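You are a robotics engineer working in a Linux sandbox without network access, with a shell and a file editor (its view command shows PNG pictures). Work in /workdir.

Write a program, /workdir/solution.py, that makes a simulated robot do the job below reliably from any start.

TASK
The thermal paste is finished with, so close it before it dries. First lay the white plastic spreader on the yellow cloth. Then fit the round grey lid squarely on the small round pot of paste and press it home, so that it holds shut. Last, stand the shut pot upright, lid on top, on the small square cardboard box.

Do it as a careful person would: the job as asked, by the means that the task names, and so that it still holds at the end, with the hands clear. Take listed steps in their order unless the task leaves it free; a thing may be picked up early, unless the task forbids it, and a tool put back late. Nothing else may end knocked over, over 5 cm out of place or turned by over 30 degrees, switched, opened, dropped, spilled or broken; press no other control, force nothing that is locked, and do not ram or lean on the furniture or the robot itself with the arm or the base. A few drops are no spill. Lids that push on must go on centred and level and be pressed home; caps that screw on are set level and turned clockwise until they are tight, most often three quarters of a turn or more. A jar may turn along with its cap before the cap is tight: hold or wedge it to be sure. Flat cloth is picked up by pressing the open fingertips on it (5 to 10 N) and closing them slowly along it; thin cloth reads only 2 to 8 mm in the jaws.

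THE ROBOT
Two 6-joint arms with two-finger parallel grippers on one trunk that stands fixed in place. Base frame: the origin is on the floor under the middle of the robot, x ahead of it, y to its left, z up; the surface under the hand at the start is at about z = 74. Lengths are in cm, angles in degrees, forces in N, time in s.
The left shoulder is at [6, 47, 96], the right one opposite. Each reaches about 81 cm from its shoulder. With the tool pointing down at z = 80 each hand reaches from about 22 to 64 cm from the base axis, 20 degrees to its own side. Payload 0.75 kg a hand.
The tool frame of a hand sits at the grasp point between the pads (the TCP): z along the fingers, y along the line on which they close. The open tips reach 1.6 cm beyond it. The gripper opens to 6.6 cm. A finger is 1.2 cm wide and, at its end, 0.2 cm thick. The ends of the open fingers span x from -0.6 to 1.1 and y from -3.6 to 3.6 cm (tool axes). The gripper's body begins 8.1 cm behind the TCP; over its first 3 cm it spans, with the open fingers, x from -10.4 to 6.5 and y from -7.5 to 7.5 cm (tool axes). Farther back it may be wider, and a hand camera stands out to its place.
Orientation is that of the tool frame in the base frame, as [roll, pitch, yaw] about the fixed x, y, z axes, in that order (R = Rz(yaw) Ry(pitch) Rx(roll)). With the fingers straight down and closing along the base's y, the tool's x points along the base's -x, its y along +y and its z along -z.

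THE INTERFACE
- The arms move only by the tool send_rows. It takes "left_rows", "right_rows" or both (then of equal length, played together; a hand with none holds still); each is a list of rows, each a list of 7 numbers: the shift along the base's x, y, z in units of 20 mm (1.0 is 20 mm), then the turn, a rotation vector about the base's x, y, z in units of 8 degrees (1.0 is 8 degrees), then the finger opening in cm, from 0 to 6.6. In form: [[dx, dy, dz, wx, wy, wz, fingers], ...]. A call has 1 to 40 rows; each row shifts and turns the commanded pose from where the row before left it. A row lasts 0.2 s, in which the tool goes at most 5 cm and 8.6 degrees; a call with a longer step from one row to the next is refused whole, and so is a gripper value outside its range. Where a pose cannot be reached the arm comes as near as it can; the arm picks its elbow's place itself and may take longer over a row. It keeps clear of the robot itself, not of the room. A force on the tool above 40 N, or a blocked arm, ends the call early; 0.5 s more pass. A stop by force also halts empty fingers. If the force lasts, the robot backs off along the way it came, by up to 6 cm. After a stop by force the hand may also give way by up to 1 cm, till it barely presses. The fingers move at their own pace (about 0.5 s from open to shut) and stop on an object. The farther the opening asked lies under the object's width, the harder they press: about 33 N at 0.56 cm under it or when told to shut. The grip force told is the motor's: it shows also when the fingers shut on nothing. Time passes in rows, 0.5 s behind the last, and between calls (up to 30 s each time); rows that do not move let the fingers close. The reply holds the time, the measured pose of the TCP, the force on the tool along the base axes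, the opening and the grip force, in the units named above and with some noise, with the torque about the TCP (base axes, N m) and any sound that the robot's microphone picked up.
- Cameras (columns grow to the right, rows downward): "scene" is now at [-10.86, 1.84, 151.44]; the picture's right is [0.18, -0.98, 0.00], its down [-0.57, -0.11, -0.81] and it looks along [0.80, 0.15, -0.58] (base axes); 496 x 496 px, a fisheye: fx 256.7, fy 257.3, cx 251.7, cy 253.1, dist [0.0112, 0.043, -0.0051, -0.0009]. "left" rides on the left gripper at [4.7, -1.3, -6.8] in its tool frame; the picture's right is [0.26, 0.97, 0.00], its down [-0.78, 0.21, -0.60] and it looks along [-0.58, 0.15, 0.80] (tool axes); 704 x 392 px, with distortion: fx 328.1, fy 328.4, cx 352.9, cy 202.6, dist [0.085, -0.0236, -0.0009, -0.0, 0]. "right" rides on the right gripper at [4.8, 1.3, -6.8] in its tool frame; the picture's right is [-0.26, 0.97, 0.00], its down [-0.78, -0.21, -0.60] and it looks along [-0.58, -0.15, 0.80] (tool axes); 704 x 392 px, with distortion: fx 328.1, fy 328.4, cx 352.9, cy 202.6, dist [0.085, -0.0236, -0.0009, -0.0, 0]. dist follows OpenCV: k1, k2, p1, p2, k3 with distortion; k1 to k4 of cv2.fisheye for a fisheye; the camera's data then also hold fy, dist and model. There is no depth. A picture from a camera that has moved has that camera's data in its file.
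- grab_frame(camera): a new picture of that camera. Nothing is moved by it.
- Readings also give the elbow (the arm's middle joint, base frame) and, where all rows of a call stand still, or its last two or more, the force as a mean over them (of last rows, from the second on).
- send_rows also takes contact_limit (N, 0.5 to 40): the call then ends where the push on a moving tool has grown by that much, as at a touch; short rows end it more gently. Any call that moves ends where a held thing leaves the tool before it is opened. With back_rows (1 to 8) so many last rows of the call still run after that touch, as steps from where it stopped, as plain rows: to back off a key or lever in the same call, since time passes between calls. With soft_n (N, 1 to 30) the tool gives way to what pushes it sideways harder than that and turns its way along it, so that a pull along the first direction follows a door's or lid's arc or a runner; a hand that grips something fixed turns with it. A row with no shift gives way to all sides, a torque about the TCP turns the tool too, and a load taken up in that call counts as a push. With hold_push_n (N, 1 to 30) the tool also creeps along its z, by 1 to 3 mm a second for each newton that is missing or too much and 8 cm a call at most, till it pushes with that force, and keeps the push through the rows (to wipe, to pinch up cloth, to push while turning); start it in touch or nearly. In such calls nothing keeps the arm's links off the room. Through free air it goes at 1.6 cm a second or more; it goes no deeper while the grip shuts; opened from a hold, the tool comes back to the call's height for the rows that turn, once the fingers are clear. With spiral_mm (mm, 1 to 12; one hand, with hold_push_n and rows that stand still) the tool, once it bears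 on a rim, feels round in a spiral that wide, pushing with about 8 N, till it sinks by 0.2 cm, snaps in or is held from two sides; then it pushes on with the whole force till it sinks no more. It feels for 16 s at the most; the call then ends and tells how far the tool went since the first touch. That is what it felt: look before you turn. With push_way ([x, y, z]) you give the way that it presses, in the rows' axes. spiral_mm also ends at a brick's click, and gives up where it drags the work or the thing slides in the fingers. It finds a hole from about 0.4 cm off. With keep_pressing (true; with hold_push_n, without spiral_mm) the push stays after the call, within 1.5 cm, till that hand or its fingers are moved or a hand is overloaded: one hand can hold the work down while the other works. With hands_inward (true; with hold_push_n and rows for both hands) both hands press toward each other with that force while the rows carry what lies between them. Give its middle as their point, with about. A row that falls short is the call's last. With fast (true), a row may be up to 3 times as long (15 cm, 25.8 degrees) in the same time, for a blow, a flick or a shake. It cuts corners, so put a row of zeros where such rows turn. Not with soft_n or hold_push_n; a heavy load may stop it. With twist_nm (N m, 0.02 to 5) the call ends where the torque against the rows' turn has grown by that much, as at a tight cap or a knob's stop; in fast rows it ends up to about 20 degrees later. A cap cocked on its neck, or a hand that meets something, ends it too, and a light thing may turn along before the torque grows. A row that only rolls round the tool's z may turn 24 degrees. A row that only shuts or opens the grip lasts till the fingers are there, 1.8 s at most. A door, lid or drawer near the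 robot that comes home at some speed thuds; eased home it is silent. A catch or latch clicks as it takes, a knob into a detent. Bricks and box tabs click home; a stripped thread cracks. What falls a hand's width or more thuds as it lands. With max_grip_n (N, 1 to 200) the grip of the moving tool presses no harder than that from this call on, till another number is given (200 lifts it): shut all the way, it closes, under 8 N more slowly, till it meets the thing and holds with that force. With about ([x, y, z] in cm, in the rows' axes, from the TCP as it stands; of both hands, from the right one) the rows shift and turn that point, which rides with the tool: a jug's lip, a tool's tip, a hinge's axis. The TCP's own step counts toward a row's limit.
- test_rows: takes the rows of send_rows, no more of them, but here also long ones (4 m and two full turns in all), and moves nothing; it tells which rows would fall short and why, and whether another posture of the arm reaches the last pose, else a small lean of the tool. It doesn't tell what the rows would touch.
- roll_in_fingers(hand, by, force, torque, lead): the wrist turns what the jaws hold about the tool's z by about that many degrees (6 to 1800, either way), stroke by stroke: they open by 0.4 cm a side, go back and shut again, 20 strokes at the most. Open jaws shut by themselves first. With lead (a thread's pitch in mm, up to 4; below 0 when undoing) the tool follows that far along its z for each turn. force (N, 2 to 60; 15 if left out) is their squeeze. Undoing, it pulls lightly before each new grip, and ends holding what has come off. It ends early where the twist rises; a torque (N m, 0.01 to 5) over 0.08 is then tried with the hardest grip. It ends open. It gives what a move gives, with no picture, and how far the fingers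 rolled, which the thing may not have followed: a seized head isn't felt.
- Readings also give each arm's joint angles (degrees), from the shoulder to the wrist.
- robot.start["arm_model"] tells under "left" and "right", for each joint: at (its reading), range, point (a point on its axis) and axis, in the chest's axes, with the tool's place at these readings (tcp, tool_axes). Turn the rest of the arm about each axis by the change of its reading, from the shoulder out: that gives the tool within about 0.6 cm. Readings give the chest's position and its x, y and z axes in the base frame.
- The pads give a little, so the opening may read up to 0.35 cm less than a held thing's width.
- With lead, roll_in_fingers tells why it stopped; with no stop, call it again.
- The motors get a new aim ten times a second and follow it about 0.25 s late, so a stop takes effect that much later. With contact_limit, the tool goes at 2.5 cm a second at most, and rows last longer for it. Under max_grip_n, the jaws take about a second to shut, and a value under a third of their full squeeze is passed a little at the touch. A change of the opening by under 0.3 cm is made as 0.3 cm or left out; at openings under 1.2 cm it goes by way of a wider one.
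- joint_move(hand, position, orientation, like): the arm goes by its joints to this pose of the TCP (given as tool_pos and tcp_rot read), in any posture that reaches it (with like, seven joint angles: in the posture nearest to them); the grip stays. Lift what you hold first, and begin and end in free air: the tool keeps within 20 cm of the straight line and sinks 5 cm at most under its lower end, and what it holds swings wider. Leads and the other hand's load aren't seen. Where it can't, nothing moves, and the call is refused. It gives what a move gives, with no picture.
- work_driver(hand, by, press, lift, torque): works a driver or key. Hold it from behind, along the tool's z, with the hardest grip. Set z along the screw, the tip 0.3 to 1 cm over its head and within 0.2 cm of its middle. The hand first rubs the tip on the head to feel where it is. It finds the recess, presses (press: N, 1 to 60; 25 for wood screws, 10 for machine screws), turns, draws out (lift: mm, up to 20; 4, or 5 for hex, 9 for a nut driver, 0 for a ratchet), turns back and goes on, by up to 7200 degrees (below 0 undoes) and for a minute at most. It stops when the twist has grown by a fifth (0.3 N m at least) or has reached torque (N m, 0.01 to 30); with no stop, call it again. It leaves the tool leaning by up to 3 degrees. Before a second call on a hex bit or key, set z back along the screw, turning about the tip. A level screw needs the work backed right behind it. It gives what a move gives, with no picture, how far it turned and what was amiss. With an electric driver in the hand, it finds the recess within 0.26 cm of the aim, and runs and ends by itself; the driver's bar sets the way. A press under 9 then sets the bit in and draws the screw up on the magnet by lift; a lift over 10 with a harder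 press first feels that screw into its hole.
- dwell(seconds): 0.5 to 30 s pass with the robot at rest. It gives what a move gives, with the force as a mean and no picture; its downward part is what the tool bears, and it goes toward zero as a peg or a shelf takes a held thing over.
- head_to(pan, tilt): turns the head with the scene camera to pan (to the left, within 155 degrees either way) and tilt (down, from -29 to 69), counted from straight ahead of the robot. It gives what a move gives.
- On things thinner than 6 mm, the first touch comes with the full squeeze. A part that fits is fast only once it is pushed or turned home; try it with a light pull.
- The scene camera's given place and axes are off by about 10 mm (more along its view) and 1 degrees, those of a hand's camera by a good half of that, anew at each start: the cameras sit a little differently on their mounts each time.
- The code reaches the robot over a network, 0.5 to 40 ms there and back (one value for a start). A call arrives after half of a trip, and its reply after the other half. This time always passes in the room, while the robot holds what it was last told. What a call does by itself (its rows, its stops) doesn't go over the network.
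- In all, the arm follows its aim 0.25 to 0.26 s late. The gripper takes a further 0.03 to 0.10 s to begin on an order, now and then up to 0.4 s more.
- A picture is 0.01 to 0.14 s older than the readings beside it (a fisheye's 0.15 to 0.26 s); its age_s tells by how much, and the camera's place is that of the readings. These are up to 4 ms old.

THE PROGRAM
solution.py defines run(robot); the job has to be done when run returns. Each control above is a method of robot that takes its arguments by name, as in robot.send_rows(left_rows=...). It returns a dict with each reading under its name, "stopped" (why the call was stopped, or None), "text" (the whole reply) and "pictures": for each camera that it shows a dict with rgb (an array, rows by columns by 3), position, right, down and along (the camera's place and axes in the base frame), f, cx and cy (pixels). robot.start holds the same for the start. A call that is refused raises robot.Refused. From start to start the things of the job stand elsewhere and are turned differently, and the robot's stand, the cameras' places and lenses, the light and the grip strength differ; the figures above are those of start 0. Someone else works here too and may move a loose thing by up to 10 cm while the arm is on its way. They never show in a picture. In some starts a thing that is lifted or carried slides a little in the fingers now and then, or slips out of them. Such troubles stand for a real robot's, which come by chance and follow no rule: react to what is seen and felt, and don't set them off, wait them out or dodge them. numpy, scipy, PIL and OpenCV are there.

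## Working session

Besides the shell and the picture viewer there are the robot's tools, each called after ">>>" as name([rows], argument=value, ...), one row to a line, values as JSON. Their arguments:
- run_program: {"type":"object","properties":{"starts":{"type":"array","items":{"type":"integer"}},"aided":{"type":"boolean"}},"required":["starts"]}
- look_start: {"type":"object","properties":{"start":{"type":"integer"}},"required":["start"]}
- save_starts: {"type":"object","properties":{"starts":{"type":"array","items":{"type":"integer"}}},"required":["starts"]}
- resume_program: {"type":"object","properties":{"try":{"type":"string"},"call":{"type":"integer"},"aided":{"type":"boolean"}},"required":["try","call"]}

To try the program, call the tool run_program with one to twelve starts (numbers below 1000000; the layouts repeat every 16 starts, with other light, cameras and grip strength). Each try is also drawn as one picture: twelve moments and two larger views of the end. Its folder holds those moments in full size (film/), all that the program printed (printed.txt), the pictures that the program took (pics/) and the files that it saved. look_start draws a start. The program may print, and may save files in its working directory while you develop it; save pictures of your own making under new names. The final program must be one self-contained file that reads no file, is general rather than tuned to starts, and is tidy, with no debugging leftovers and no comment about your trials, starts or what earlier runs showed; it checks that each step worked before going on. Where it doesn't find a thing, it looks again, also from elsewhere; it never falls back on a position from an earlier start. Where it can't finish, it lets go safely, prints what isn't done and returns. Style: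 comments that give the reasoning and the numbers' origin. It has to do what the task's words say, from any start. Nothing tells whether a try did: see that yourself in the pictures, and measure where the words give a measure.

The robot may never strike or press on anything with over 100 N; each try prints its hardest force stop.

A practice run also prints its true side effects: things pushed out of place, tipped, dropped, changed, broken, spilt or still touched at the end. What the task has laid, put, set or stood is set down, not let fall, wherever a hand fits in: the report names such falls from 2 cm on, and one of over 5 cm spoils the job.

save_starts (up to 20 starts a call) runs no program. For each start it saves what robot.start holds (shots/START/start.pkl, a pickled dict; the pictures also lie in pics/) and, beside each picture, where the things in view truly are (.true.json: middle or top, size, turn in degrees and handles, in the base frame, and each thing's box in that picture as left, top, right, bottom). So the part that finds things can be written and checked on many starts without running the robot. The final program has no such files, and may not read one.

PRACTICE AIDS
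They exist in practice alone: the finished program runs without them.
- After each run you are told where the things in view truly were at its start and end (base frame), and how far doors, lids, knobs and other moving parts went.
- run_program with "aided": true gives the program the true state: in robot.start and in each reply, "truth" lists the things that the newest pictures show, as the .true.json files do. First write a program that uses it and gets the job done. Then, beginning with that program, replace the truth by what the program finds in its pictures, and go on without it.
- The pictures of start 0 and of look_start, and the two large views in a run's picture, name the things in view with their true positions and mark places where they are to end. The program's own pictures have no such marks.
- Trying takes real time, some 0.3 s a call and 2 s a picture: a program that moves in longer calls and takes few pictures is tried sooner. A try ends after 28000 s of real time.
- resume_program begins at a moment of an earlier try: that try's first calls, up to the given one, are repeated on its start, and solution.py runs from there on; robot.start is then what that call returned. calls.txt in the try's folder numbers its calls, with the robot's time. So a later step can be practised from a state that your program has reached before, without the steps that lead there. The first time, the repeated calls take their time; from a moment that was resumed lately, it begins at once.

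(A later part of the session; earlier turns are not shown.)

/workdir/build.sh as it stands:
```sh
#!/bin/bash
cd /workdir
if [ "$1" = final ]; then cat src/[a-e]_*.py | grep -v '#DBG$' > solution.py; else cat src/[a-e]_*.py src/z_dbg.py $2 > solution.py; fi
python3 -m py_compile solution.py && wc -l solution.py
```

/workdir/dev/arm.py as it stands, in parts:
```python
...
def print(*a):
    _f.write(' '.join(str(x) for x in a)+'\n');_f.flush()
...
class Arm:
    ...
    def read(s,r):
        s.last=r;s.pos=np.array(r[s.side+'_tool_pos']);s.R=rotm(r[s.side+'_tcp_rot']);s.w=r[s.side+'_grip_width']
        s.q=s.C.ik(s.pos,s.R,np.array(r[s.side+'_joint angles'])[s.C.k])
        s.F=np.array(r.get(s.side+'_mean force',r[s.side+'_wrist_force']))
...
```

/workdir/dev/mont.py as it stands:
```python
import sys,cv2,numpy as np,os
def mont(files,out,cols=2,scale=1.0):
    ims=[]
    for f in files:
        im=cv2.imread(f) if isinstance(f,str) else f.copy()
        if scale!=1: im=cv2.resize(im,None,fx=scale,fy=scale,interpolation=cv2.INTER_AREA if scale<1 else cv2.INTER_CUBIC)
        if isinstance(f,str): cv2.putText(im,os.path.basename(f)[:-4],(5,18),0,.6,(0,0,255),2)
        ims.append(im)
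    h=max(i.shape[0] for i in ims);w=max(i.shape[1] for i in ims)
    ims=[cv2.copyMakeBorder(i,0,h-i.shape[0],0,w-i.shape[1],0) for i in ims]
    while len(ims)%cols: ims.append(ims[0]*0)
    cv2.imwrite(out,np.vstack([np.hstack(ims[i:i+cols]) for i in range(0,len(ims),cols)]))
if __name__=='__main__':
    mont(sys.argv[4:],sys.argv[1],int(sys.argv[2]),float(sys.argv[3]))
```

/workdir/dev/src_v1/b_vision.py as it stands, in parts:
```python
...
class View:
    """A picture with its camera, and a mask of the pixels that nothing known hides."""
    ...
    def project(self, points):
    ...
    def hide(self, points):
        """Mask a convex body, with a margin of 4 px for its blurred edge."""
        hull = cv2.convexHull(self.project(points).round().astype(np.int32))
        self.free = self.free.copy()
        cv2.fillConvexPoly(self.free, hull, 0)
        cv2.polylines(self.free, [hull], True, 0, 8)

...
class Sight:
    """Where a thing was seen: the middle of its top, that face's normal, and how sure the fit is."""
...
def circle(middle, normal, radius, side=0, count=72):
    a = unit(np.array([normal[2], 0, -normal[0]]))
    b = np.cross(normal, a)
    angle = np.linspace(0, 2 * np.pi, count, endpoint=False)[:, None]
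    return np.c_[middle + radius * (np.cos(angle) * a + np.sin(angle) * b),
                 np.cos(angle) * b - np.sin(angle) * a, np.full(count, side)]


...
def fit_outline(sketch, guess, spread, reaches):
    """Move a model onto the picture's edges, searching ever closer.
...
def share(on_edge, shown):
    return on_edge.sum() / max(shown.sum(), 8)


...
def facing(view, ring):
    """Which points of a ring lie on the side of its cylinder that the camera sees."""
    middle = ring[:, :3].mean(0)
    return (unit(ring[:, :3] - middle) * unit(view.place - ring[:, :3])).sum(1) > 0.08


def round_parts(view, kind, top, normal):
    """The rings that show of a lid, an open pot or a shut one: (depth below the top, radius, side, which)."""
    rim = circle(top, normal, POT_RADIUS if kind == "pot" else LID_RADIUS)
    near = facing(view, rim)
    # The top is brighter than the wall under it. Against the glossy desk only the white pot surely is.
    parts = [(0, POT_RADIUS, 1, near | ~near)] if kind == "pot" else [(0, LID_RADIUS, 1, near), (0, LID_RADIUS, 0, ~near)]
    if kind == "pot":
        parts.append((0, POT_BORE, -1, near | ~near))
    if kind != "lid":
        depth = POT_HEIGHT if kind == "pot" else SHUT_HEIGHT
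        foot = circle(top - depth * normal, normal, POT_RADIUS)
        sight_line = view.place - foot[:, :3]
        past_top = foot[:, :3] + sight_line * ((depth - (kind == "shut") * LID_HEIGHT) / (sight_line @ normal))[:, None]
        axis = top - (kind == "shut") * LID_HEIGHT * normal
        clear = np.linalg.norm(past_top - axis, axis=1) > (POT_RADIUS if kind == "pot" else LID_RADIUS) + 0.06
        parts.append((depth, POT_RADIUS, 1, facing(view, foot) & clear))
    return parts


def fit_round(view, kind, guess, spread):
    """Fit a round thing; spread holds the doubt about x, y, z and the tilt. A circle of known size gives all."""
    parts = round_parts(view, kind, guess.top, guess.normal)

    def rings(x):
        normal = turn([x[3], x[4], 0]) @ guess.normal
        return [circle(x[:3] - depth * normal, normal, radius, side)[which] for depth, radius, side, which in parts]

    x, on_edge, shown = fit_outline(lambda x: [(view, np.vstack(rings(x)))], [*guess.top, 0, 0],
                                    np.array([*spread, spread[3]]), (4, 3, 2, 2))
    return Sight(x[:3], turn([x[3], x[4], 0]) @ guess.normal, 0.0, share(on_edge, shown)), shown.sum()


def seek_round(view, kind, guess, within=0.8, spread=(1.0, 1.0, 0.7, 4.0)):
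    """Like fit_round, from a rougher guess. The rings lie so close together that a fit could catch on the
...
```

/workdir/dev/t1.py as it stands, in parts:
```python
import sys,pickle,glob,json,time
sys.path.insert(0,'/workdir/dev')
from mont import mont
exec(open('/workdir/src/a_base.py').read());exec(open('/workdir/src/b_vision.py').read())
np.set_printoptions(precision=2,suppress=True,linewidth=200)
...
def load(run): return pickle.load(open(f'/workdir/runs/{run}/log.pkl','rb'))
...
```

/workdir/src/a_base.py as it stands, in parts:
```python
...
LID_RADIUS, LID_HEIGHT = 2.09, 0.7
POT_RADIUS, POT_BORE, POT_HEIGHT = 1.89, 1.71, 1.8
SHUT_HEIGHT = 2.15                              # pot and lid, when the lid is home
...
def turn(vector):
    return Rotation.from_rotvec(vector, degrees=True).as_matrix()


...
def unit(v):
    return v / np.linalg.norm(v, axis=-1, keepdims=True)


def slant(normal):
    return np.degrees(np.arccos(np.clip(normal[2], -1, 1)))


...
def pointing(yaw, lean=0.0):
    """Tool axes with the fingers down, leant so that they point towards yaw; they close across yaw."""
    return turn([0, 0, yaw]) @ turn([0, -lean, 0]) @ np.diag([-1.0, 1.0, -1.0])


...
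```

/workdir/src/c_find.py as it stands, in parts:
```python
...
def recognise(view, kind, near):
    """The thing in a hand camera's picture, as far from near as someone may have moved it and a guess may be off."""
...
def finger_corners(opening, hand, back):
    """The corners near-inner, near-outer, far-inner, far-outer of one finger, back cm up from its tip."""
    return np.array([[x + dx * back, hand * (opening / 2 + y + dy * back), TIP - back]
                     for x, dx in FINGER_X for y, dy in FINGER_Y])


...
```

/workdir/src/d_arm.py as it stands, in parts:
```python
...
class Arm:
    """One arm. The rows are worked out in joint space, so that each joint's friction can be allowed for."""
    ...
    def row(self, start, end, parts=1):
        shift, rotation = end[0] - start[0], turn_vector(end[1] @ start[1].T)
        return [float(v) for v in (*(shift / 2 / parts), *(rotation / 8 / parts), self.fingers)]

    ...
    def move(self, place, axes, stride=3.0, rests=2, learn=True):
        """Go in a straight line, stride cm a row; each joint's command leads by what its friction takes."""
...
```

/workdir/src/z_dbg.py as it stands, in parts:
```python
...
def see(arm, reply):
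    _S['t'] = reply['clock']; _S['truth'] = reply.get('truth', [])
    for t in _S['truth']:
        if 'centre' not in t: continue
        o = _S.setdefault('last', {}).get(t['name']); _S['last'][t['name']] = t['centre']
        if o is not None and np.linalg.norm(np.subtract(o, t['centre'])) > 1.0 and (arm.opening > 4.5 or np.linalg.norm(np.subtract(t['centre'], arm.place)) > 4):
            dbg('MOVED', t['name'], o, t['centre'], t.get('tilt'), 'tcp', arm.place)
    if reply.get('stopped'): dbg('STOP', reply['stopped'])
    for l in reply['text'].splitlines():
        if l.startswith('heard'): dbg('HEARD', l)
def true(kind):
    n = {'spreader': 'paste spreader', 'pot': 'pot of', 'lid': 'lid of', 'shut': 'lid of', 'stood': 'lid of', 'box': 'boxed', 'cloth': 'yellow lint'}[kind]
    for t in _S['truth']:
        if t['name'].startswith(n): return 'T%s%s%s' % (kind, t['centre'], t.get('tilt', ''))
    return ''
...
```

```bash
cd /workdir && python3 - <<'EOF'
p='/workdir/src/z_dbg.py'; s=open(p).read()
s=s.replace("if 'centre' not in t: continue","if 'centre' not in t or t['name'].startswith('case screw'): continue")
open(p,'w').write(s)
EOF
./build.sh; grep -v "MOVED case\|inch\|feel" runs/012_start0/dbg.txt | awk '$1>=66 && $1<=96' | cut -c1-200
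cat > dev/lib.py <<'EOF'
import pickle,sys,numpy as np,cv2,glob
sys.path.insert(0,'/workdir/dev')
from mont import mont
src=''.join(open(f).read() for f in sorted(glob.glob('/workdir/src/[a-e]_*.py')))
exec(src)
np.set_printoptions(precision=2,suppress=True,linewidth=200)
def dbg(*a): pass
def views(run):
    out=[]
    for d in pickle.load(open(f'/workdir/runs/{run}/views.pkl','rb')):
        v=View.__new__(View); v.__dict__.update(d); v.rgb=d['rgb'].astype(np.float32); v.tone=cv2.GaussianBlur(np.sqrt(v.rgb/255),(0,0),0.8); out.append(v)
    return out
def crop(v,at,half=(130,100),scale=2,outlines=(),gamma=0.7,label=''):
    im=cv2.resize((255*(v.rgb[...,::-1]/255)**gamma).astype(np.uint8),None,fx=scale,fy=scale,interpolation=cv2.INTER_CUBIC)
    for o,c in outlines:
        for p in v.project(o[:,:3]): cv2.circle(im,tuple(((p+.5)*scale-.5).round().astype(int)),1,c,-1)
    im=cv2.copyMakeBorder(im,600,600,600,600,0)
    x,y=(np.array(at)*scale+600).astype(int)
    im=im[y-half[1]*scale:y+half[1]*scale,x-half[0]*scale:x+half[0]*scale].copy()
    cv2.putText(im,str(label),(5,18),0,.6,(0,0,255),2)
    return im
EOF
cat > dev/show.py <<'EOF'
from lib import *
vs=views(sys.argv[1]); ims=[]
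for n in map(int,sys.argv[2:]):
    v=vs[n]; ims.append(crop(v,v.project(v.tcp+v.tool@[0,0,1.5]),label=n))
mont(ims,'/workdir/pics/m.png',3)
EOF
```

```text
1268 solution.py
   68   pic 8
   68   saw pot [ 33.82 -22.17  76.2 ] yaw 0 slant 0.0 s 0.95 tilt [2.3  0.79 0.  ] Tpot[33.4, -22.6, 74.9]0
   70   pic 9
   70   saw pot [ 33.65 -22.12  76.21] yaw 0 slant 0.0 s 0.96 tilt [1.9  0.37 0.01] Tpot[33.4, -22.6, 74.9]0
   72   pic 10
   72   saw lid [ 36.4  -33.79  74.76] yaw 0 slant 0.0 s 1.00 tilt [ 1.89  1.26 -0.01] Tlid[36.0, -34.0, 74.3]0
   72 choose [ 36.08 -33.93  75.71] [  3.07 -14.79  23.35] (15,) room 2.56
   74   pic 11
   74   saw lid [ 36.21 -33.45  74.82] yaw 0 slant 0.0 s 1.00 tilt [ 1.23  0.61 -0.01] Tlid[36.0, -34.0, 74.3]0
   75   pic 12
   75   saw lid [ 36.23 -33.38  74.77] yaw 0 slant 0.0 s 1.00 tilt [ 1.23  0.66 -0.01] Tlid[36.0, -34.0, 74.3]0
   82  gripped lid 4.17 [ 36.01 -33.46  75.84] Tlid[36.1, -33.9, 74.4]0
   83 == seat_lid
   83   pic 13
   83   held lid [-0.07  0.01  1.06] normal [-0.02 -0.01  1.  ] s 0.93 54 w 4.17 Tlid[36.4, -33.5, 76.8]1
   86   pic 14
   86   held lid [-0.23  0.03  1.33] normal [0.1  0.12 0.99] s 0.62 55 w 4.17 Tlid[33.7, -22.6, 78.4]11
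   86   pot below [ 33.68 -22.15  76.05] s 0.90 87 lid off [-0.07 -0.21  1.43] tilt [-1.09  9.11  0.  ] Tpot[33.4, -22.6, 74.9]0 Tlid[33.7, -22.6, 78.4]11
   87   pic 15
   87   held lid [-0.45  0.03  1.73] normal [0.09 0.09 0.99] s 0.61 57 w 4.17 Tlid[33.7, -22.3, 78.0]12
   87   pot below [ 33.65 -22.18  76.07] s 0.89 88 lid off [0.33 0.04 0.56] tilt [-0.48  7.44  0.  ] Tpot[33.4, -22.6, 74.9]0 Tlid[33.7, -22.3, 78.0]12
   92   pic 16
   92   held lid [-0.54  0.06  1.86] normal [0.08 0.12 0.99] s 0.53 60 w 4.17 Tlid[33.5, -22.6, 77.7]13
   92   pot below [ 33.66 -22.2   76.06] s 0.75 73 lid off [ 0.07 -0.02  0.18] tilt [-2.13  8.16  0.  ] Tpot[33.4, -22.6, 74.9]0 Tlid[33.5, -22.6, 77.7]13
   94   pic 17
   94   held lid [-0.77  0.09  2.21] normal [0.04 0.14 0.99] s 0.46 63 w 4.17 Tlid[33.4, -22.7, 77.1]13
   94   pot below [ 33.68 -22.17  76.03] s 0.63 57 lid off [-0.02 -0.05 -0.36] tilt [-2.78  8.48  0.  ] Tpot[33.4, -22.6, 74.9]0 Tlid[33.4, -22.7, 77.1]13
   95   pic 18
   95   held lid [0.19 0.06 1.51] normal [0.13 0.23 0.96] s 0.40 58 w 4.17 Tlid[32.9, -23.4, 77.1]16
   95   pot below [ 33.63 -22.24  76.06] s 1.00 15 lid off [-0.86 -0.25 -0.42] tilt [-3.39 10.83  0.  ] Tpot[33.4, -22.6, 74.9]0 Tlid[32.9, -23.4, 77.1]16
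```

```bash
cd /workdir/dev && python3 show.py 012_start0 13 14 15 16 17 18
```

```text
(no output)
```

View /workdir/pics/m.png

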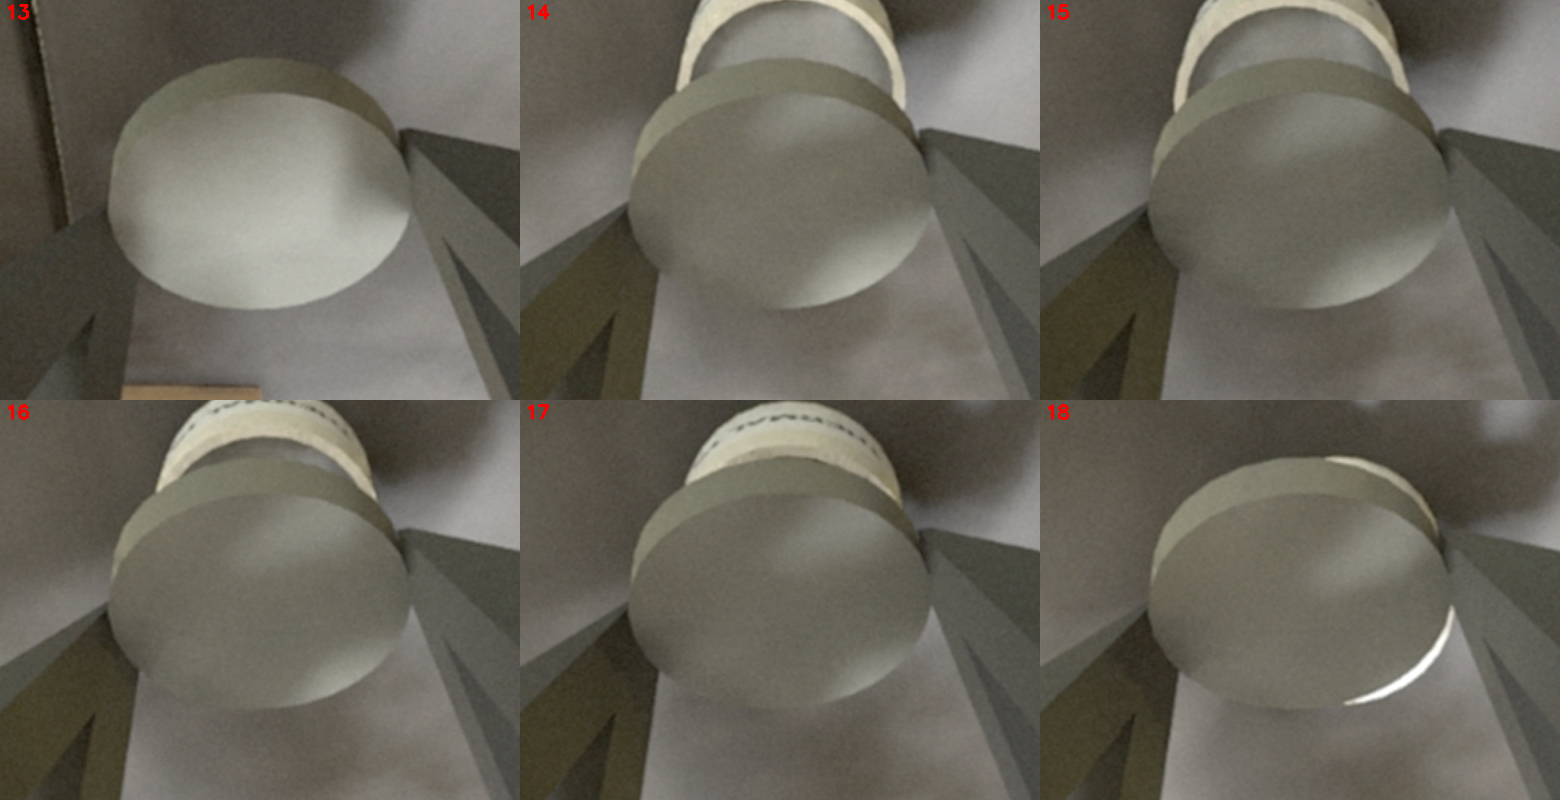

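```bash
cd /workdir/dev && cat > r1.py <<'EOF'
from lib import *
for run,ns in (('011_start9',(8,9,10,11,12)),('012_start0',(8,9,10,11,12)),('012_start3',(8,9))):
    vs=views(run)
    for n in ns:
        v=vs[n]
        pot=recognise(v,'pot',v.tcp); lid=recognise(v,'lid',v.tcp)
        if not pot: continue
        z=lid.top[2]+1.1 if lid else None
        out=f'{run} {n} d={np.linalg.norm(pot.top-v.place):.1f} pot {pot.top} slant {slant(pot.normal):.1f} lid {lid.top if lid else None}'
        if lid:
            nrm=unit(lid.normal+pot.normal)
            ray=pot.top-v.place
            top=v.place+ray*((lid.top+1.1*nrm-v.place)@nrm)/(ray@nrm)
            parts=round_parts(v,'pot',top,nrm)
            a=unit(np.cross(nrm,[0,1,0])); b=np.cross(nrm,a)
            def rings(x):
                c=top+x[0]*a+x[1]*b
                return np.vstack([circle(c,nrm,x[2],1),circle(c,nrm,x[3],-1),circle(c-x[5]*nrm,nrm,x[4],1)[parts[2][3]]])
            x,on,sh=fit_outline(lambda x:[(v,rings(x))],[0,0,1.92,1.74,1.9,1.8],np.array([.3,.3,.1,.1,.1,.3]),(3,2,2))
            out+=f' fit {x.round(3).tolist()} {share(on,sh):.2f}'
        print(out)
v=views('012_start0')[9]; pot=recognise(v,'pot',v.tcp)
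o=np.vstack([circle(pot.top-d*pot.normal,pot.normal,r,s)[w] for d,r,s,w in round_parts(v,'pot',pot.top,pot.normal)])
mont([crop(v,v.project(pot.top),(70,70),5,gamma=1),crop(v,v.project(pot.top),(70,70),5,[(o,(0,0,255))],gamma=1)],'/workdir/pics/m.png',2)
EOF
python3 r1.py
```

```text
011_start9 8 d=19.6 pot [ 37.5  -26.25  76.24] slant 2.1 lid [ 45.9  -28.73  74.62] fit [-0.0, -0.001, 1.926, 1.73, 1.913, 1.929] 0.94
011_start9 9 d=13.8 pot [ 37.86 -26.18  76.21] slant 0.2 lid None
012_start0 8 d=18.0 pot [ 33.96 -22.58  76.2 ] slant 2.4 lid [ 37.04 -33.9   74.97] fit [0.001, 0.0, 1.96, 1.774, 1.944, 2.075] 0.97
012_start0 9 d=13.0 pot [ 33.62 -22.08  76.2 ] slant 0.6 lid None
012_start0 10 d=19.7 pot [ 33.57 -22.66  76.23] slant 0.7 lid [ 36.58 -33.79  74.77] fit [0.0, -0.002, 1.938, 1.751, 1.906, 2.045] 0.96
012_start3 8 d=18.0 pot [ 45.32 -24.77  76.31] slant 0.9 lid [ 46.3  -33.18  74.67] fit [0.001, 0.001, 1.935, 1.744, 1.942, 1.913] 0.97
012_start3 9 d=13.2 pot [ 45.15 -24.91  76.32] slant 0.1 lid [ 46.11 -33.36  74.81] fit [-0.0, 0.001, 1.946, 1.758, 1.932, 2.02] 0.98
```

View /workdir/pics/m.png

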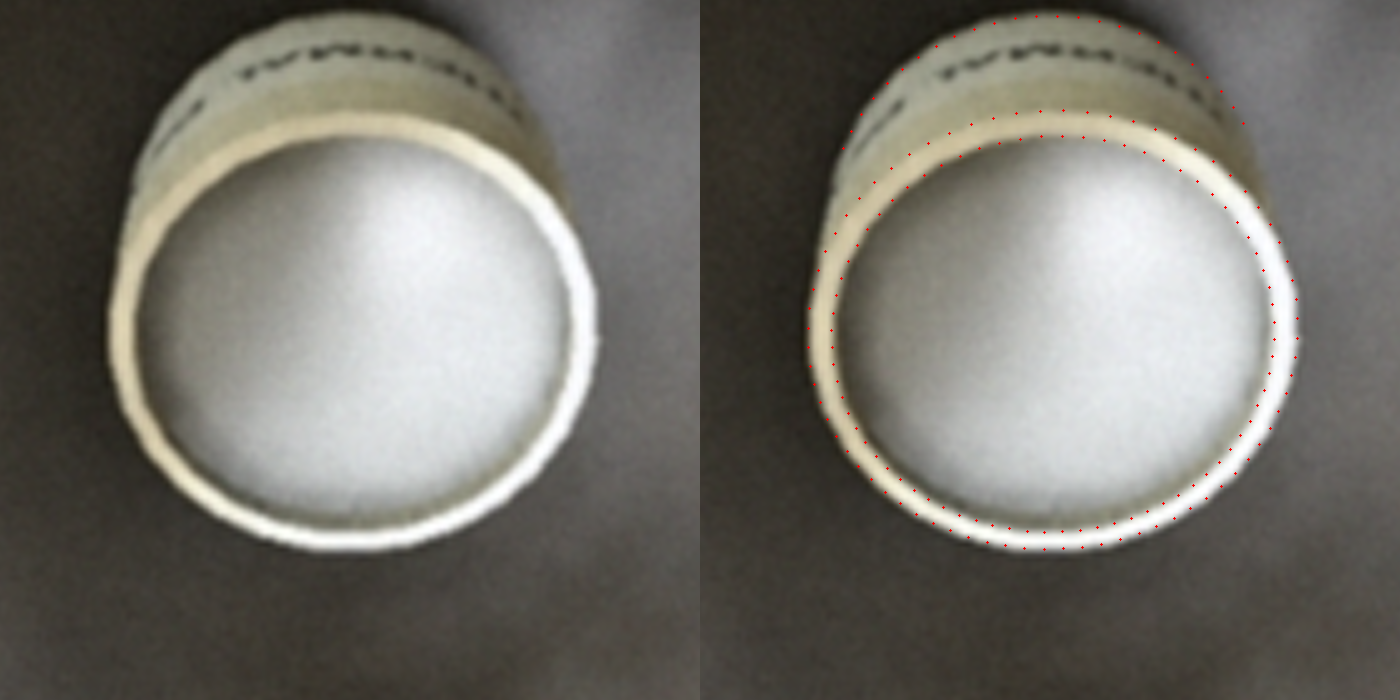

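```bash
cd /workdir && python3 -c "
import json
for t in json.load(open('shots/0/pics/000_scene.true.json')) if isinstance(json.load(open('shots/0/pics/000_scene.true.json')),list) else json.load(open('shots/0/pics/000_scene.true.json'))['things']:
    if 'pot' in t['name'] or 'cooler' in t['name']: print(t)
"; ls runs/00[3-9]*/ | head -60; for r in runs/00[3-9]*; do echo $r; grep -o "lid[^a-z]*7[56]\.[0-9][^a-z]*" $r/dbg.txt 2>/dev/null | uniq | head -14; done
```

```text
{'name': 'pot of thermal paste', 'centre': [33.4, -22.6, 74.9], 'size': [3.8, 3.8, 1.8], 'yaw': 155.0, 'tilt': 0, 'foot_top_z': [74.0, 75.8], 'box': [334, 360, 348, 374]}
{'name': 'boxed cooler', 'centre': [52.4, -38.4, 78.5], 'size': [12.0, 12.0, 9.0], 'yaw': 178.0, 'tilt': 0, 'foot_top_z': [74.0, 83.0], 'box': [357, 299, 402, 345]}
{'name': 'lid of the paste pot', 'centre': [36.0, -34.0, 74.3], 'size': [4.2, 4.2, 0.7], 'yaw': 0.0, 'tilt': 0, 'foot_top_z': [74.0, 74.7], 'box': [364, 357, 376, 370]}
runs/003_start5/:
calls.txt
film
film.png
log.pkl
pics
printed.txt
solution.py

runs/004_start5/:
calls.txt
film
film.png
log.pkl
pics
printed.txt
solution.py

runs/005_start5/:
calls.txt
dbg.txt
film
film.png
log.pkl
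pics
printed.txt
solution.py

runs/006_start5/:
calls.txt
dbg.txt
film
film.png
log.pkl
pics
printed.txt
solution.py

runs/007_start16/:
calls.txt
dbg.txt
film
film.png
log.pkl
pics
printed.txt
solution.py

runs/007_start17/:
calls.txt
dbg.txt
film
film.png
log.pkl
pics
printed.txt
solution.py

runs/009_start6/:
calls.txt
runs/003_start5
runs/004_start5
runs/005_start5
runs/006_start5
runs/007_start16
runs/007_start17
runs/009_start6
runs/009_start9
```

```bash
cd /workdir && cut -c1-220 runs/009_start6/dbg.txt | tail -28; echo; cut -c1-220 runs/006_start5/dbg.txt | tail -22
```

```text
trim [0.04]
off (0, -0.25) last [array([ 0.08, -0.25, -0.17,  5.3 ]), array([ 0.08, -0.25, -0.17,  8.5 ]), array([ 0.08, -0.26, -0.17,  8.24])] ([33.0, -16.5, 76.2], 2) ([32.7, -16.4, 74.9], 0)
trim [0.13 0.08 0.02]
trim [0.09 0.03]
off (0.06, 0) last [array([ 0.04, -0.  , -0.34,  7.  ]), array([ 0.05, -0.01, -0.35,  6.8 ]), array([ 0.08, -0.01, -0.37,  9.1 ])] ([32.8, -16.3, 76.0], 2) ([32.8, -16.4, 74.9], 0)
trim [0.11 0.05]
trim [0.21 0.16 0.14 0.05 0.03]
off (0.12, 0) last [array([ 0.1 , -0.02, -0.22,  5.2 ]), array([ 0.13, -0.01, -0.33,  6.  ]), array([ 0.18, -0.01, -0.34,  9.1 ])] ([32.9, -16.3, 76.0], 2) ([32.9, -16.3, 74.9], 0)
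trim [0.09 0.01]
trim [0.08 0.07 0.05 0.1  0.11 0.12 0.1  0.09]
off (0.18, 0) last [array([ 0.24,  0.  , -0.33,  6.4 ]), array([ 0.25,  0.01, -0.34,  7.2 ]), array([ 0.25,  0.01, -0.34,  9.1 ])] ([32.9, -16.2, 76.0], 2) ([32.9, -16.2, 74.9], 0)
trim [0.12 0.15 0.09 0.02]
trim [0.14 0.11 0.07 0.06 0.07 0.06 0.05 0.07]
off (0.25, 0) last [array([ 0.44,  0.02, -0.33,  8.5 ]), array([ 0.41,  0.03, -0.33,  6.9 ]), array([ 0.28,  0.  , -0.32,  4.9 ])] ([32.9, -16.1, 76.0], 3) ([32.9, -16.1, 74.9], 0)
trim [0.17 0.05 0.14 0.1  0.07 0.12 0.07 0.07]
trim [0.09 0.07 0.09 0.08 0.05 0.04 0.1  0.08]
off (-0.06, 0) last [array([-0.  , -0.01, -0.1 ,  8.1 ]), array([ 0.01, -0.  , -0.1 ,  8.1 ]), array([ 0.01,  0.  , -0.11,  8.5 ])] ([32.7, -16.3, 76.2], 4) ([32.5, -16.5, 74.9], 0)
trim [0.16 0.05]
STOP stopped in row 2 (right hand): the held thing left the tool; the commanded pose is now the measured one
trim [0.15 0.06 0.11 0.06 0.15 0.07 0.21 0.12]
off (-0.12, 0) last [array([ 0.17, -0.03, -0.09, 10.3 ])] ([32.3, -15.7, 76.0], 0) ([32.2, -15.8, 74.9], 0)
trim [0.27 0.6  0.35 0.35 0.4  0.54 0.55 0.47]
trim [0.4  0.3  0.23 0.4  0.4  0.36 0.35 0.42]
off (-0.18, 0) last [array([ 0.1 , -0.04,  1.12,  2.  ]), array([ 0.05, -0.03,  1.31,  1.9 ]), array([ 0.15, -0.03,  1.44,  3.3 ])] ([32.3, -15.7, 76.0], 0) ([32.3, -15.7, 74.9], 0)
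trim [0.54 0.43 0.47 0.38 0.49 0.28 0.43 0.4 ]
trim [0.34 0.33 0.29 0.37 0.33 0.3  0.31 0.39]
off (-0.25, 0) last [array([ 0.09, -0.04, -0.26,  7.1 ]), array([ 0.08, -0.04, -0.25,  4.8 ]), array([ 0.04, -0.03, -0.25,  4.7 ])] ([32.3, -15.7, 76.0], 0) ([32.3, -15.7, 74.9], 0)
CALLS 393 [ 32.78 -16.14  78.15]

([33.4, -20.5, 76.0], 1) ([33.4, -20.6, 74.9], 0)
down err [-0.01  0.01  0.15] want [0.01 0.22 0.05] got [ 0.08  0.04 -0.07 -0.14  0.39] Fz 8.2
([33.3, -20.6, 76.0], 1) ([33.3, -20.6, 74.9], 0)
press [ 32.95 -20.1   77.27] [-2.78 -3.93  8.1 ] [ 0.26  1.66 -0.6  -0.32  0.54] ([33.3, -20.7, 76.0], 1) ([33.3, -20.6, 74.9], 0) 4.14
press [ 32.95 -20.1   77.26] [ 2.82  1.75 12.03] [ 0.26  1.9  -0.45 -0.32  0.56] ([33.2, -20.7, 76.0], 1) ([33.3, -20.6, 74.9], 0) 4.14
press [ 32.94 -20.12  77.23] [-0.74 -2.23 14.35] [ 0.27  2.13 -0.36 -0.31  0.63] ([33.2, -20.7, 75.9], 1) ([33.3, -20.6, 74.9], 0) 4.14
press [ 32.94 -20.12  77.23] [ 3.37  1.83 17.05] [ 0.27  2.38 -0.22 -0.3   0.63] ([33.2, -20.7, 75.9], 1) ([33.3, -20.6, 74.9], 0) 4.14
press [ 32.92 -20.17  77.21] [ 2.12  0.6  17.65] [ 0.26  2.64 -0.17 -0.15  0.67] ([33.2, -20.7, 75.9], 1) ([33.3, -20.7, 74.9], 0) 4.14
  >> heard: snap
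press [ 32.9  -20.17  77.13] [ 6.61  5.74 19.25] [ 0.23  2.79 -0.06 -0.13  0.81] ([33.2, -20.7, 75.8], 1) ([33.2, -20.7, 74.9], 0) 4.14
press [ 32.89 -20.18  77.11] [ 5.45  5.35 21.71] [ 0.28  3.04  0.02 -0.27  0.91] ([33.2, -20.7, 75.8], 1) ([33.2, -20.7, 74.9], 0) 4.1
press [ 32.87 -20.19  77.08] [ 7.12  6.29 23.92] [ 0.22  3.26  0.13 -0.11  0.93] ([33.2, -20.7, 75.8], 0) ([33.2, -20.7, 74.9], 0) 4.1
[ 32.88 -20.2   77.13]
grip 6 6.01 0.0
([33.2, -20.7, 75.8], 0) ([33.2, -20.7, 74.9], 0)
grip 0 4.1 32.9
lift t 67.3 err [-0.08 -0.12 -0.1 ] [-0.22  0.01 -0.2 ] way [-1 -1 -1  1  1  1] dq [ 0.04  0.02  0.23 -0.22 -0.09  0.39] F [-0.1  0.1 -9.5] w 4.1
([33.1, -20.9, 78.7], 0) ([33.1, -20.9, 77.8], 0)
lower t 68.7 err [-0.04 -0.05  0.12] [ 0.01  0.22 -0.1 ] way [-1  1  1  1 -1 -1] dq [-0.1  -0.19  0.02  0.25  0.33 -0.19] F [1.2 1.8 9. ] w 4.1
grip 6 6.01 0.1
lift t 71.5 err [0.01 0.   0.06] [-0.5  -0.35  0.7 ] way [ 1 -1 -1 -1  1  0] dq [ 0.31 -0.02 -0.12 -0.86  0.25  0.22] F [  0.3  -0.9 -10.1] w 6.01
lift t 73.3 err [0.15 0.1  0.18] [ 0.44 -0.23  0.2 ] way [ 1 -1  1  1 -1  1] dq [-0.15 -0.28 -0.05  0.21 -0.15 -0.52] F [ 9.2  9.7 -6.2] w 6.01
```

```bash
cd /workdir && sed -n '24,34p' runs/012_start0/calls.txt | cut -c1-250; python3 - <<'EOF'
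import pickle
s=pickle.load(open('/workdir/shots/0/start.pkl','rb'))
print(s['text'][:1500])
EOF
cat dev/e7.py; cat runs/010_start9/printed.txt | head -40
```

```text
24 36.5 s grab_frame
25 38.4 s send_rows
26 40.0 s send_rows
27 40.9 s send_rows
28 41.8 s send_rows
29 42.9 s send_rows
30 43.9 s send_rows
31 45.8 s send_rows
32 47.1 s send_rows
33 47.8 s send_rows
34 50.5 s send_rows
clock: 0.0
left_tool_pos: [29.02, 0.43, 105.01]
left_tcp_rot: [179.3, -0.3, -180.0]
left_wrist_force: [0.1, 1.9, -0.7]
left_moment: [-0.05, -0.05, 0.04]
left_grip_width: 6.6
left_gripper_force: 0.0
left_joint angles: [63.7, 40.2, 0.0, 30.5, 0.0, 110.1, 63.6]
left_elbow: [16.6, 25.61, 115.09]
right_tool_pos: [36.54, -37.35, 106.6]
right_tcp_rot: [-179.7, -0.3, -179.9]
right_wrist_force: [0.2, -0.1, -0.2]
right_moment: [0.03, -0.04, 0.02]
right_grip_width: 6.6
right_gripper_force: 0.0
right_joint angles: [17.6, -7.2, 0.0, 97.1, -0.2, 90.6, 17.5]
right_elbow: [8.11, -46.29, 126.51]
chest position: [-0.0, 0.0, 96.01]
chest axes: [[1.0, 0.0, 0.0], [0.0, 1.0, 0.0], [0.0, 0.0, 1.0]]
head pan, tilt: [10.6, 35.5]
def az(p): return np.degrees(np.arctan2(p[1]+47,p[0]-6))
def tr(A,n):
    t=thing(A.last,n) ; return (t['centre'],t['tilt']) if t else None
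def main(robot):
    print(list(robot.start.keys()))
    L=pickle.load(open('/workdir/runs/009_start9/log.pkl','rb'))
    st=dict(L[0][3]);st.update(L[100][3]);robot.start=st
    A=Arm(robot,'right');A.cp,A.cR=L[100][1],L[100][2];A.g=0
    mid=np.array([.3,.45,-1.1,-.6,.45,0]);band=np.array([.12,1.1,.3,.2,.25,.2]);A.lag={1:mid+band,-1:mid-band}
    u=turn([0,0,az(A.pos)])
    p=A.pos+u@OFF
    A.trim(p,tol=.08);print(tr(A,'lid'),tr(A,'pot'))
    r=A.play([],3,hold_push_n=20,spiral_mm=4);print(r['text']);print(tr(A,'lid'),tr(A,'pot'))
OFF=np.array([0.0,0.25,0])
```

```bash
cd /workdir && cat > dev/x1.py <<'EOF'

def _run(robot):
    arm = Arm(robot, 'right')
    arm.move(np.array([28., -15, 84]), pointing(55))
    def ok(p, ax):
        r = robot.test_rows(right_rows=[arm.row(arm.command, (np.array(p, float), ax))])
        return 'fall short' not in r['text'], r['text']
    first = True
    for yaw, lean in ((119, 10), (119, 0), (60, 0), (60, 10), (60, 15), (-61, 10), (0, 0), (0, 15), (30, 15), (90, 15), (150, 10)):
        line = []
        for z in (74.5, 75.5, 77, 80):
            lo, hi = 16., 30.
            for _ in range(6):
                mid = (lo + hi) / 2
                good, text = ok([mid, -15, z], pointing(yaw, lean))
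                if good: hi = mid
                else:
                    lo = mid
                    if first: dbg(text); first = False
            line.append(round(hi, 1))
        dbg(yaw, lean, line)
EOF
./build.sh dev dev/x1.py
```

```text
1289 solution.py
```

>>> run_program(starts=[0], aided=true)

```text
start 0: the program ran to its end; ended at 5 s after 265 calls; force stops 0; side effects: none; picture: runs/013_start0/film.png
truly, at the start (base frame, cm): paste spreader middle [24.3, -14.5, 74.2], turned 116.0 degrees; yellow lint-free cloth middle [30.5, -1.3, 74.1], its own corners [[22.3, -9.6, 74.1], [37.7, -9.5, 74.1], [38.2, 6.0, 74.1], [22.8, 5.9, 74.1]], 100% lying open; pot of thermal paste middle [33.4, -22.6, 74.9], turned 155.0 degrees; boxed cooler middle [52.4, -38.4, 78.5], turned 178.0 degrees; lid of the paste pot middle [36.0, -34.0, 74.3], turned 0.0 degrees; yellow-tagged hard disk middle [48.8, 2.5, 75.3], turned 90.0 degrees; network card middle [47.2, -54.9, 75.1], turned 0.0 degrees; white-tagged hard disk middle [48.8, 14.5, 75.3], turned 90.0 degrees; bottle of cleaning alcohol trigger middle [60.9, 23.0, 92.0], turned to -0.0 degrees (shut 0.0, open 20.0); usb stick middle [56.0, -18.0, 74.4], turned 0.0 degrees; dusting brush middle [61.0, -56.7, 74.6], turned 90.0 degrees
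truly, at the end (base frame, cm): paste spreader middle [24.3, -14.5, 74.2], turned 116.0 degrees; yellow lint-free cloth middle [30.5, -1.3, 74.1], its own corners [[22.3, -9.6, 74.1], [37.7, -9.5, 74.1], [38.2, 6.0, 74.1], [22.8, 5.9, 74.1]], 100% lying open; pot of thermal paste middle [33.4, -22.6, 74.9], turned 155.0 degrees; boxed cooler middle [52.4, -38.4, 78.5], turned 178.0 degrees; lid of the paste pot middle [36.0, -34.0, 74.3], turned 0.0 degrees; yellow-tagged hard disk middle [48.8, 2.5, 75.3], turned 90.0 degrees; usb stick middle [56.0, -18.0, 74.4], turned 0.0 degrees; white-tagged hard disk middle [48.8, 14.5, 75.3], turned 90.0 degrees; bottle of cleaning alcohol trigger middle [60.9, 23.0, 92.0], turned to -0.0 degrees (shut 0.0, open 20.0)
truly, parts that move: bottle of cleaning alcohol trigger turns from 0 (shut) to 20 (open) degrees: -0 at the start, -0 to -0 on the way, -0 at the end
```

```bash
cd /workdir && cat $(ls -d runs/*_start0 | tail -1)/dbg.txt; ./build.sh
```

```text
    3 right hand would fall short: row 1 (row 1: the arm would meet the robot's body; short by 2.0 cm and 12.0 degrees; no clear posture reaches the last pose from here; it does with the tool turned by [-7.0, 13.0, 3.0] degrees about the base axes)
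    3 119 10 [24.5, 23.9, 23.7, 23.0]
    3 119 0 [25.2, 25.0, 24.1, 23.2]
    3 60 0 [25.0, 24.3, 24.3, 23.2]
    3 60 10 [25.8, 25.6, 24.8, 23.7]
    3 60 15 [26.1, 25.8, 25.0, 23.9]
    3 -61 10 [25.8, 25.8, 24.8, 23.9]
    3 0 0 [24.5, 23.9, 20.8, 19.7]
    3 0 15 [26.5, 26.3, 25.6, 20.6]
    3 30 15 [25.8, 25.8, 25.0, 22.8]
    3 90 15 [25.4, 25.4, 23.9, 23.4]
    3 150 10 [22.3, 22.3, 22.3, 21.7]
1268 solution.py
```

```bash
cd /workdir && python3 - <<'EOF'
p='src/a_base.py'; s=open(p).read()
s=s.replace("POT_RADIUS, POT_BORE, POT_HEIGHT = 1.89, 1.71, 1.8","POT_RADIUS, POT_BORE, POT_HEIGHT = 1.91, 1.72, 2.0")
open(p,'w').write(s)
p='src/b_vision.py'; s=open(p).read()
a=s.index('def round_parts'); b=s.index('def fit_round')
s=s[:a]+'''def round_parts(view, kind, top, normal):
    """The rings that show of the open pot or of the lid, each as (depth below the top, radius, side, which points)."""
    radius, height = (POT_RADIUS, POT_HEIGHT) if kind == "pot" else (LID_RADIUS, LID_HEIGHT)
    near = facing(view, circle(top - height * normal, normal, radius))
    whole = np.ones_like(near)
    # The white pot is brighter than all about it; the glossy grey lid and the desk change with the light.
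    if kind == "pot":
        return [(0, radius, 1, whole), (0, POT_BORE, -1, whole), (height, radius, 1, near)]
    return [(0, radius, 0, whole), (height, radius, 0, near)]


'''+s[b:]
open(p,'w').write(s)
EOF
cd dev && cat > r2.py <<'EOF'
from lib import *
ims=[]
for run,ns,hs in (('011_start9',(8,10,11,12,19,20),range(13,19)),('012_start0',(8,10,11,12,19,20,21),range(13,19)),('012_start3',(8,9),())):
    vs=views(run)
    for n in ns:
        v=vs[n]
        out=f'{run} {n}'
        for k in ('pot','lid','shut'):
            s=recognise(v,k,v.tcp)
            if s: out+=f' | {k} {s.top} n {np.degrees(s.normal[:2])} s {s.support:.2f}'
        print(out)
    for n in hs:
        v=vs[n]; v.free=np.ones_like(v.free)
        for hand in (-1,1): v.hide(v.tcp+np.vstack([finger_corners(4.17,hand,b) for b in (0,3,5,6.5)])@v.tool.T)
        g=Sight(v.tcp+v.tool@[0.2,0,1.2],v.tool@turn([0,-15,0])@[0,0,-1])
        s,sh=seek_round(v,'lid',g,spread=(.5,.5,.5,10))
        print(run,n,'held',v.tool.T@(s.top-v.tcp),np.degrees(v.tool.T@s.normal)[:2],round(s.support,2),sh)
        o=np.vstack([circle(s.top-d*s.normal,s.normal,r,sd)[w] for d,r,sd,w in round_parts(v,'lid',s.top,s.normal)])
        if n in (13,16,18): ims.append(crop(v,v.project(s.top),outlines=[(o,(0,0,255))],label=n))
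mont(ims,'/workdir/pics/m.png',3)
EOF
python3 r2.py
```

```text
011_start9 8 | pot [ 37.58 -26.21  76.  ] n [0.66 0.36] s 0.95 | lid [ 45.93 -28.73  74.58] n [1.01 0.29] s 0.92
011_start9 10 | lid [ 46.38 -28.8   74.81] n [-0.77 -1.49] s 0.91
011_start9 11 | lid [ 46.33 -29.01  74.71] n [-0.14  1.45] s 0.99
011_start9 12 | lid [ 46.35 -28.93  74.71] n [0.13 0.14] s 1.00
011_start9 19 | shut [ 37.68 -26.43  76.38] n [ 0.07 -0.51] s 0.94
011_start9 20 | shut [ 36.26 -24.85  76.22] n [-3.99 -2.82] s 0.95
011_start9 13 held [-0.04 -0.13  1.48] [7.92 2.42] 0.38 61
011_start9 14 held [-0.05 -0.14  1.5 ] [7.61 0.59] 0.41 63
011_start9 15 held [0.54 0.23 1.17] [8.34 1.52] 0.43 60
011_start9 16 held [ 0.26 -0.05  1.65] [11.25 -4.46] 0.45 60
011_start9 17 held [-0.01 -0.21  2.02] [9.98 2.7 ] 0.45 65
011_start9 18 held [0.46 0.3  1.34] [10.09  6.32] 0.54 61
012_start0 8 | pot [ 34.01 -22.56  76.01] n [-1.82  2.09] s 0.96 | lid [ 37.03 -33.89  74.99] n [-2.05  2.21] s 0.98
012_start0 10 | pot [ 33.61 -22.5   75.99] n [-0.54 -0.5 ] s 0.96 | lid [ 36.64 -33.8   74.54] n [-7.04  0.21] s 0.92
012_start0 11 | lid [ 36.19 -33.39  74.78] n [ 0.14 -0.67] s 0.97
012_start0 12 | lid [ 36.24 -33.38  74.76] n [-0.17 -0.04] s 1.00
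012_start0 19 | shut [ 32.23 -23.57  75.82] n [-8.89 -3.71] s 0.97
012_start0 20 | shut [ 31.78 -23.42  76.  ] n [-16.63 -10.7 ] s 0.91
012_start0 21
012_start0 13 held [ 0.   -0.14  1.91] [8.95 4.89] 0.37 65
012_start0 14 held [0.39 0.3  1.5 ] [13.86  5.46] 0.44 64
012_start0 15 held [0.49 0.11 1.55] [21.59 -6.84] 0.45 65
012_start0 16 held [-0.01  0.25  1.86] [7.73 4.34] 0.52 64
012_start0 17 held [0.24 0.23 1.64] [11.83  3.  ] 0.48 65
012_start0 18 held [-0.11 -0.04  1.59] [5.88 2.65] 0.43 58
012_start3 8 | pot [ 45.39 -24.75  76.12] n [-1.61 -1.05] s 0.96 | lid [ 46.31 -33.19  74.66] n [-1.96 -1.26] s 0.90
012_start3 9 | pot [ 45.22 -24.89  76.16] n [-1.06 -0.3 ] s 0.97 | lid [ 46.14 -33.38  74.76] n [-1.01 -0.29] s 1.00
```

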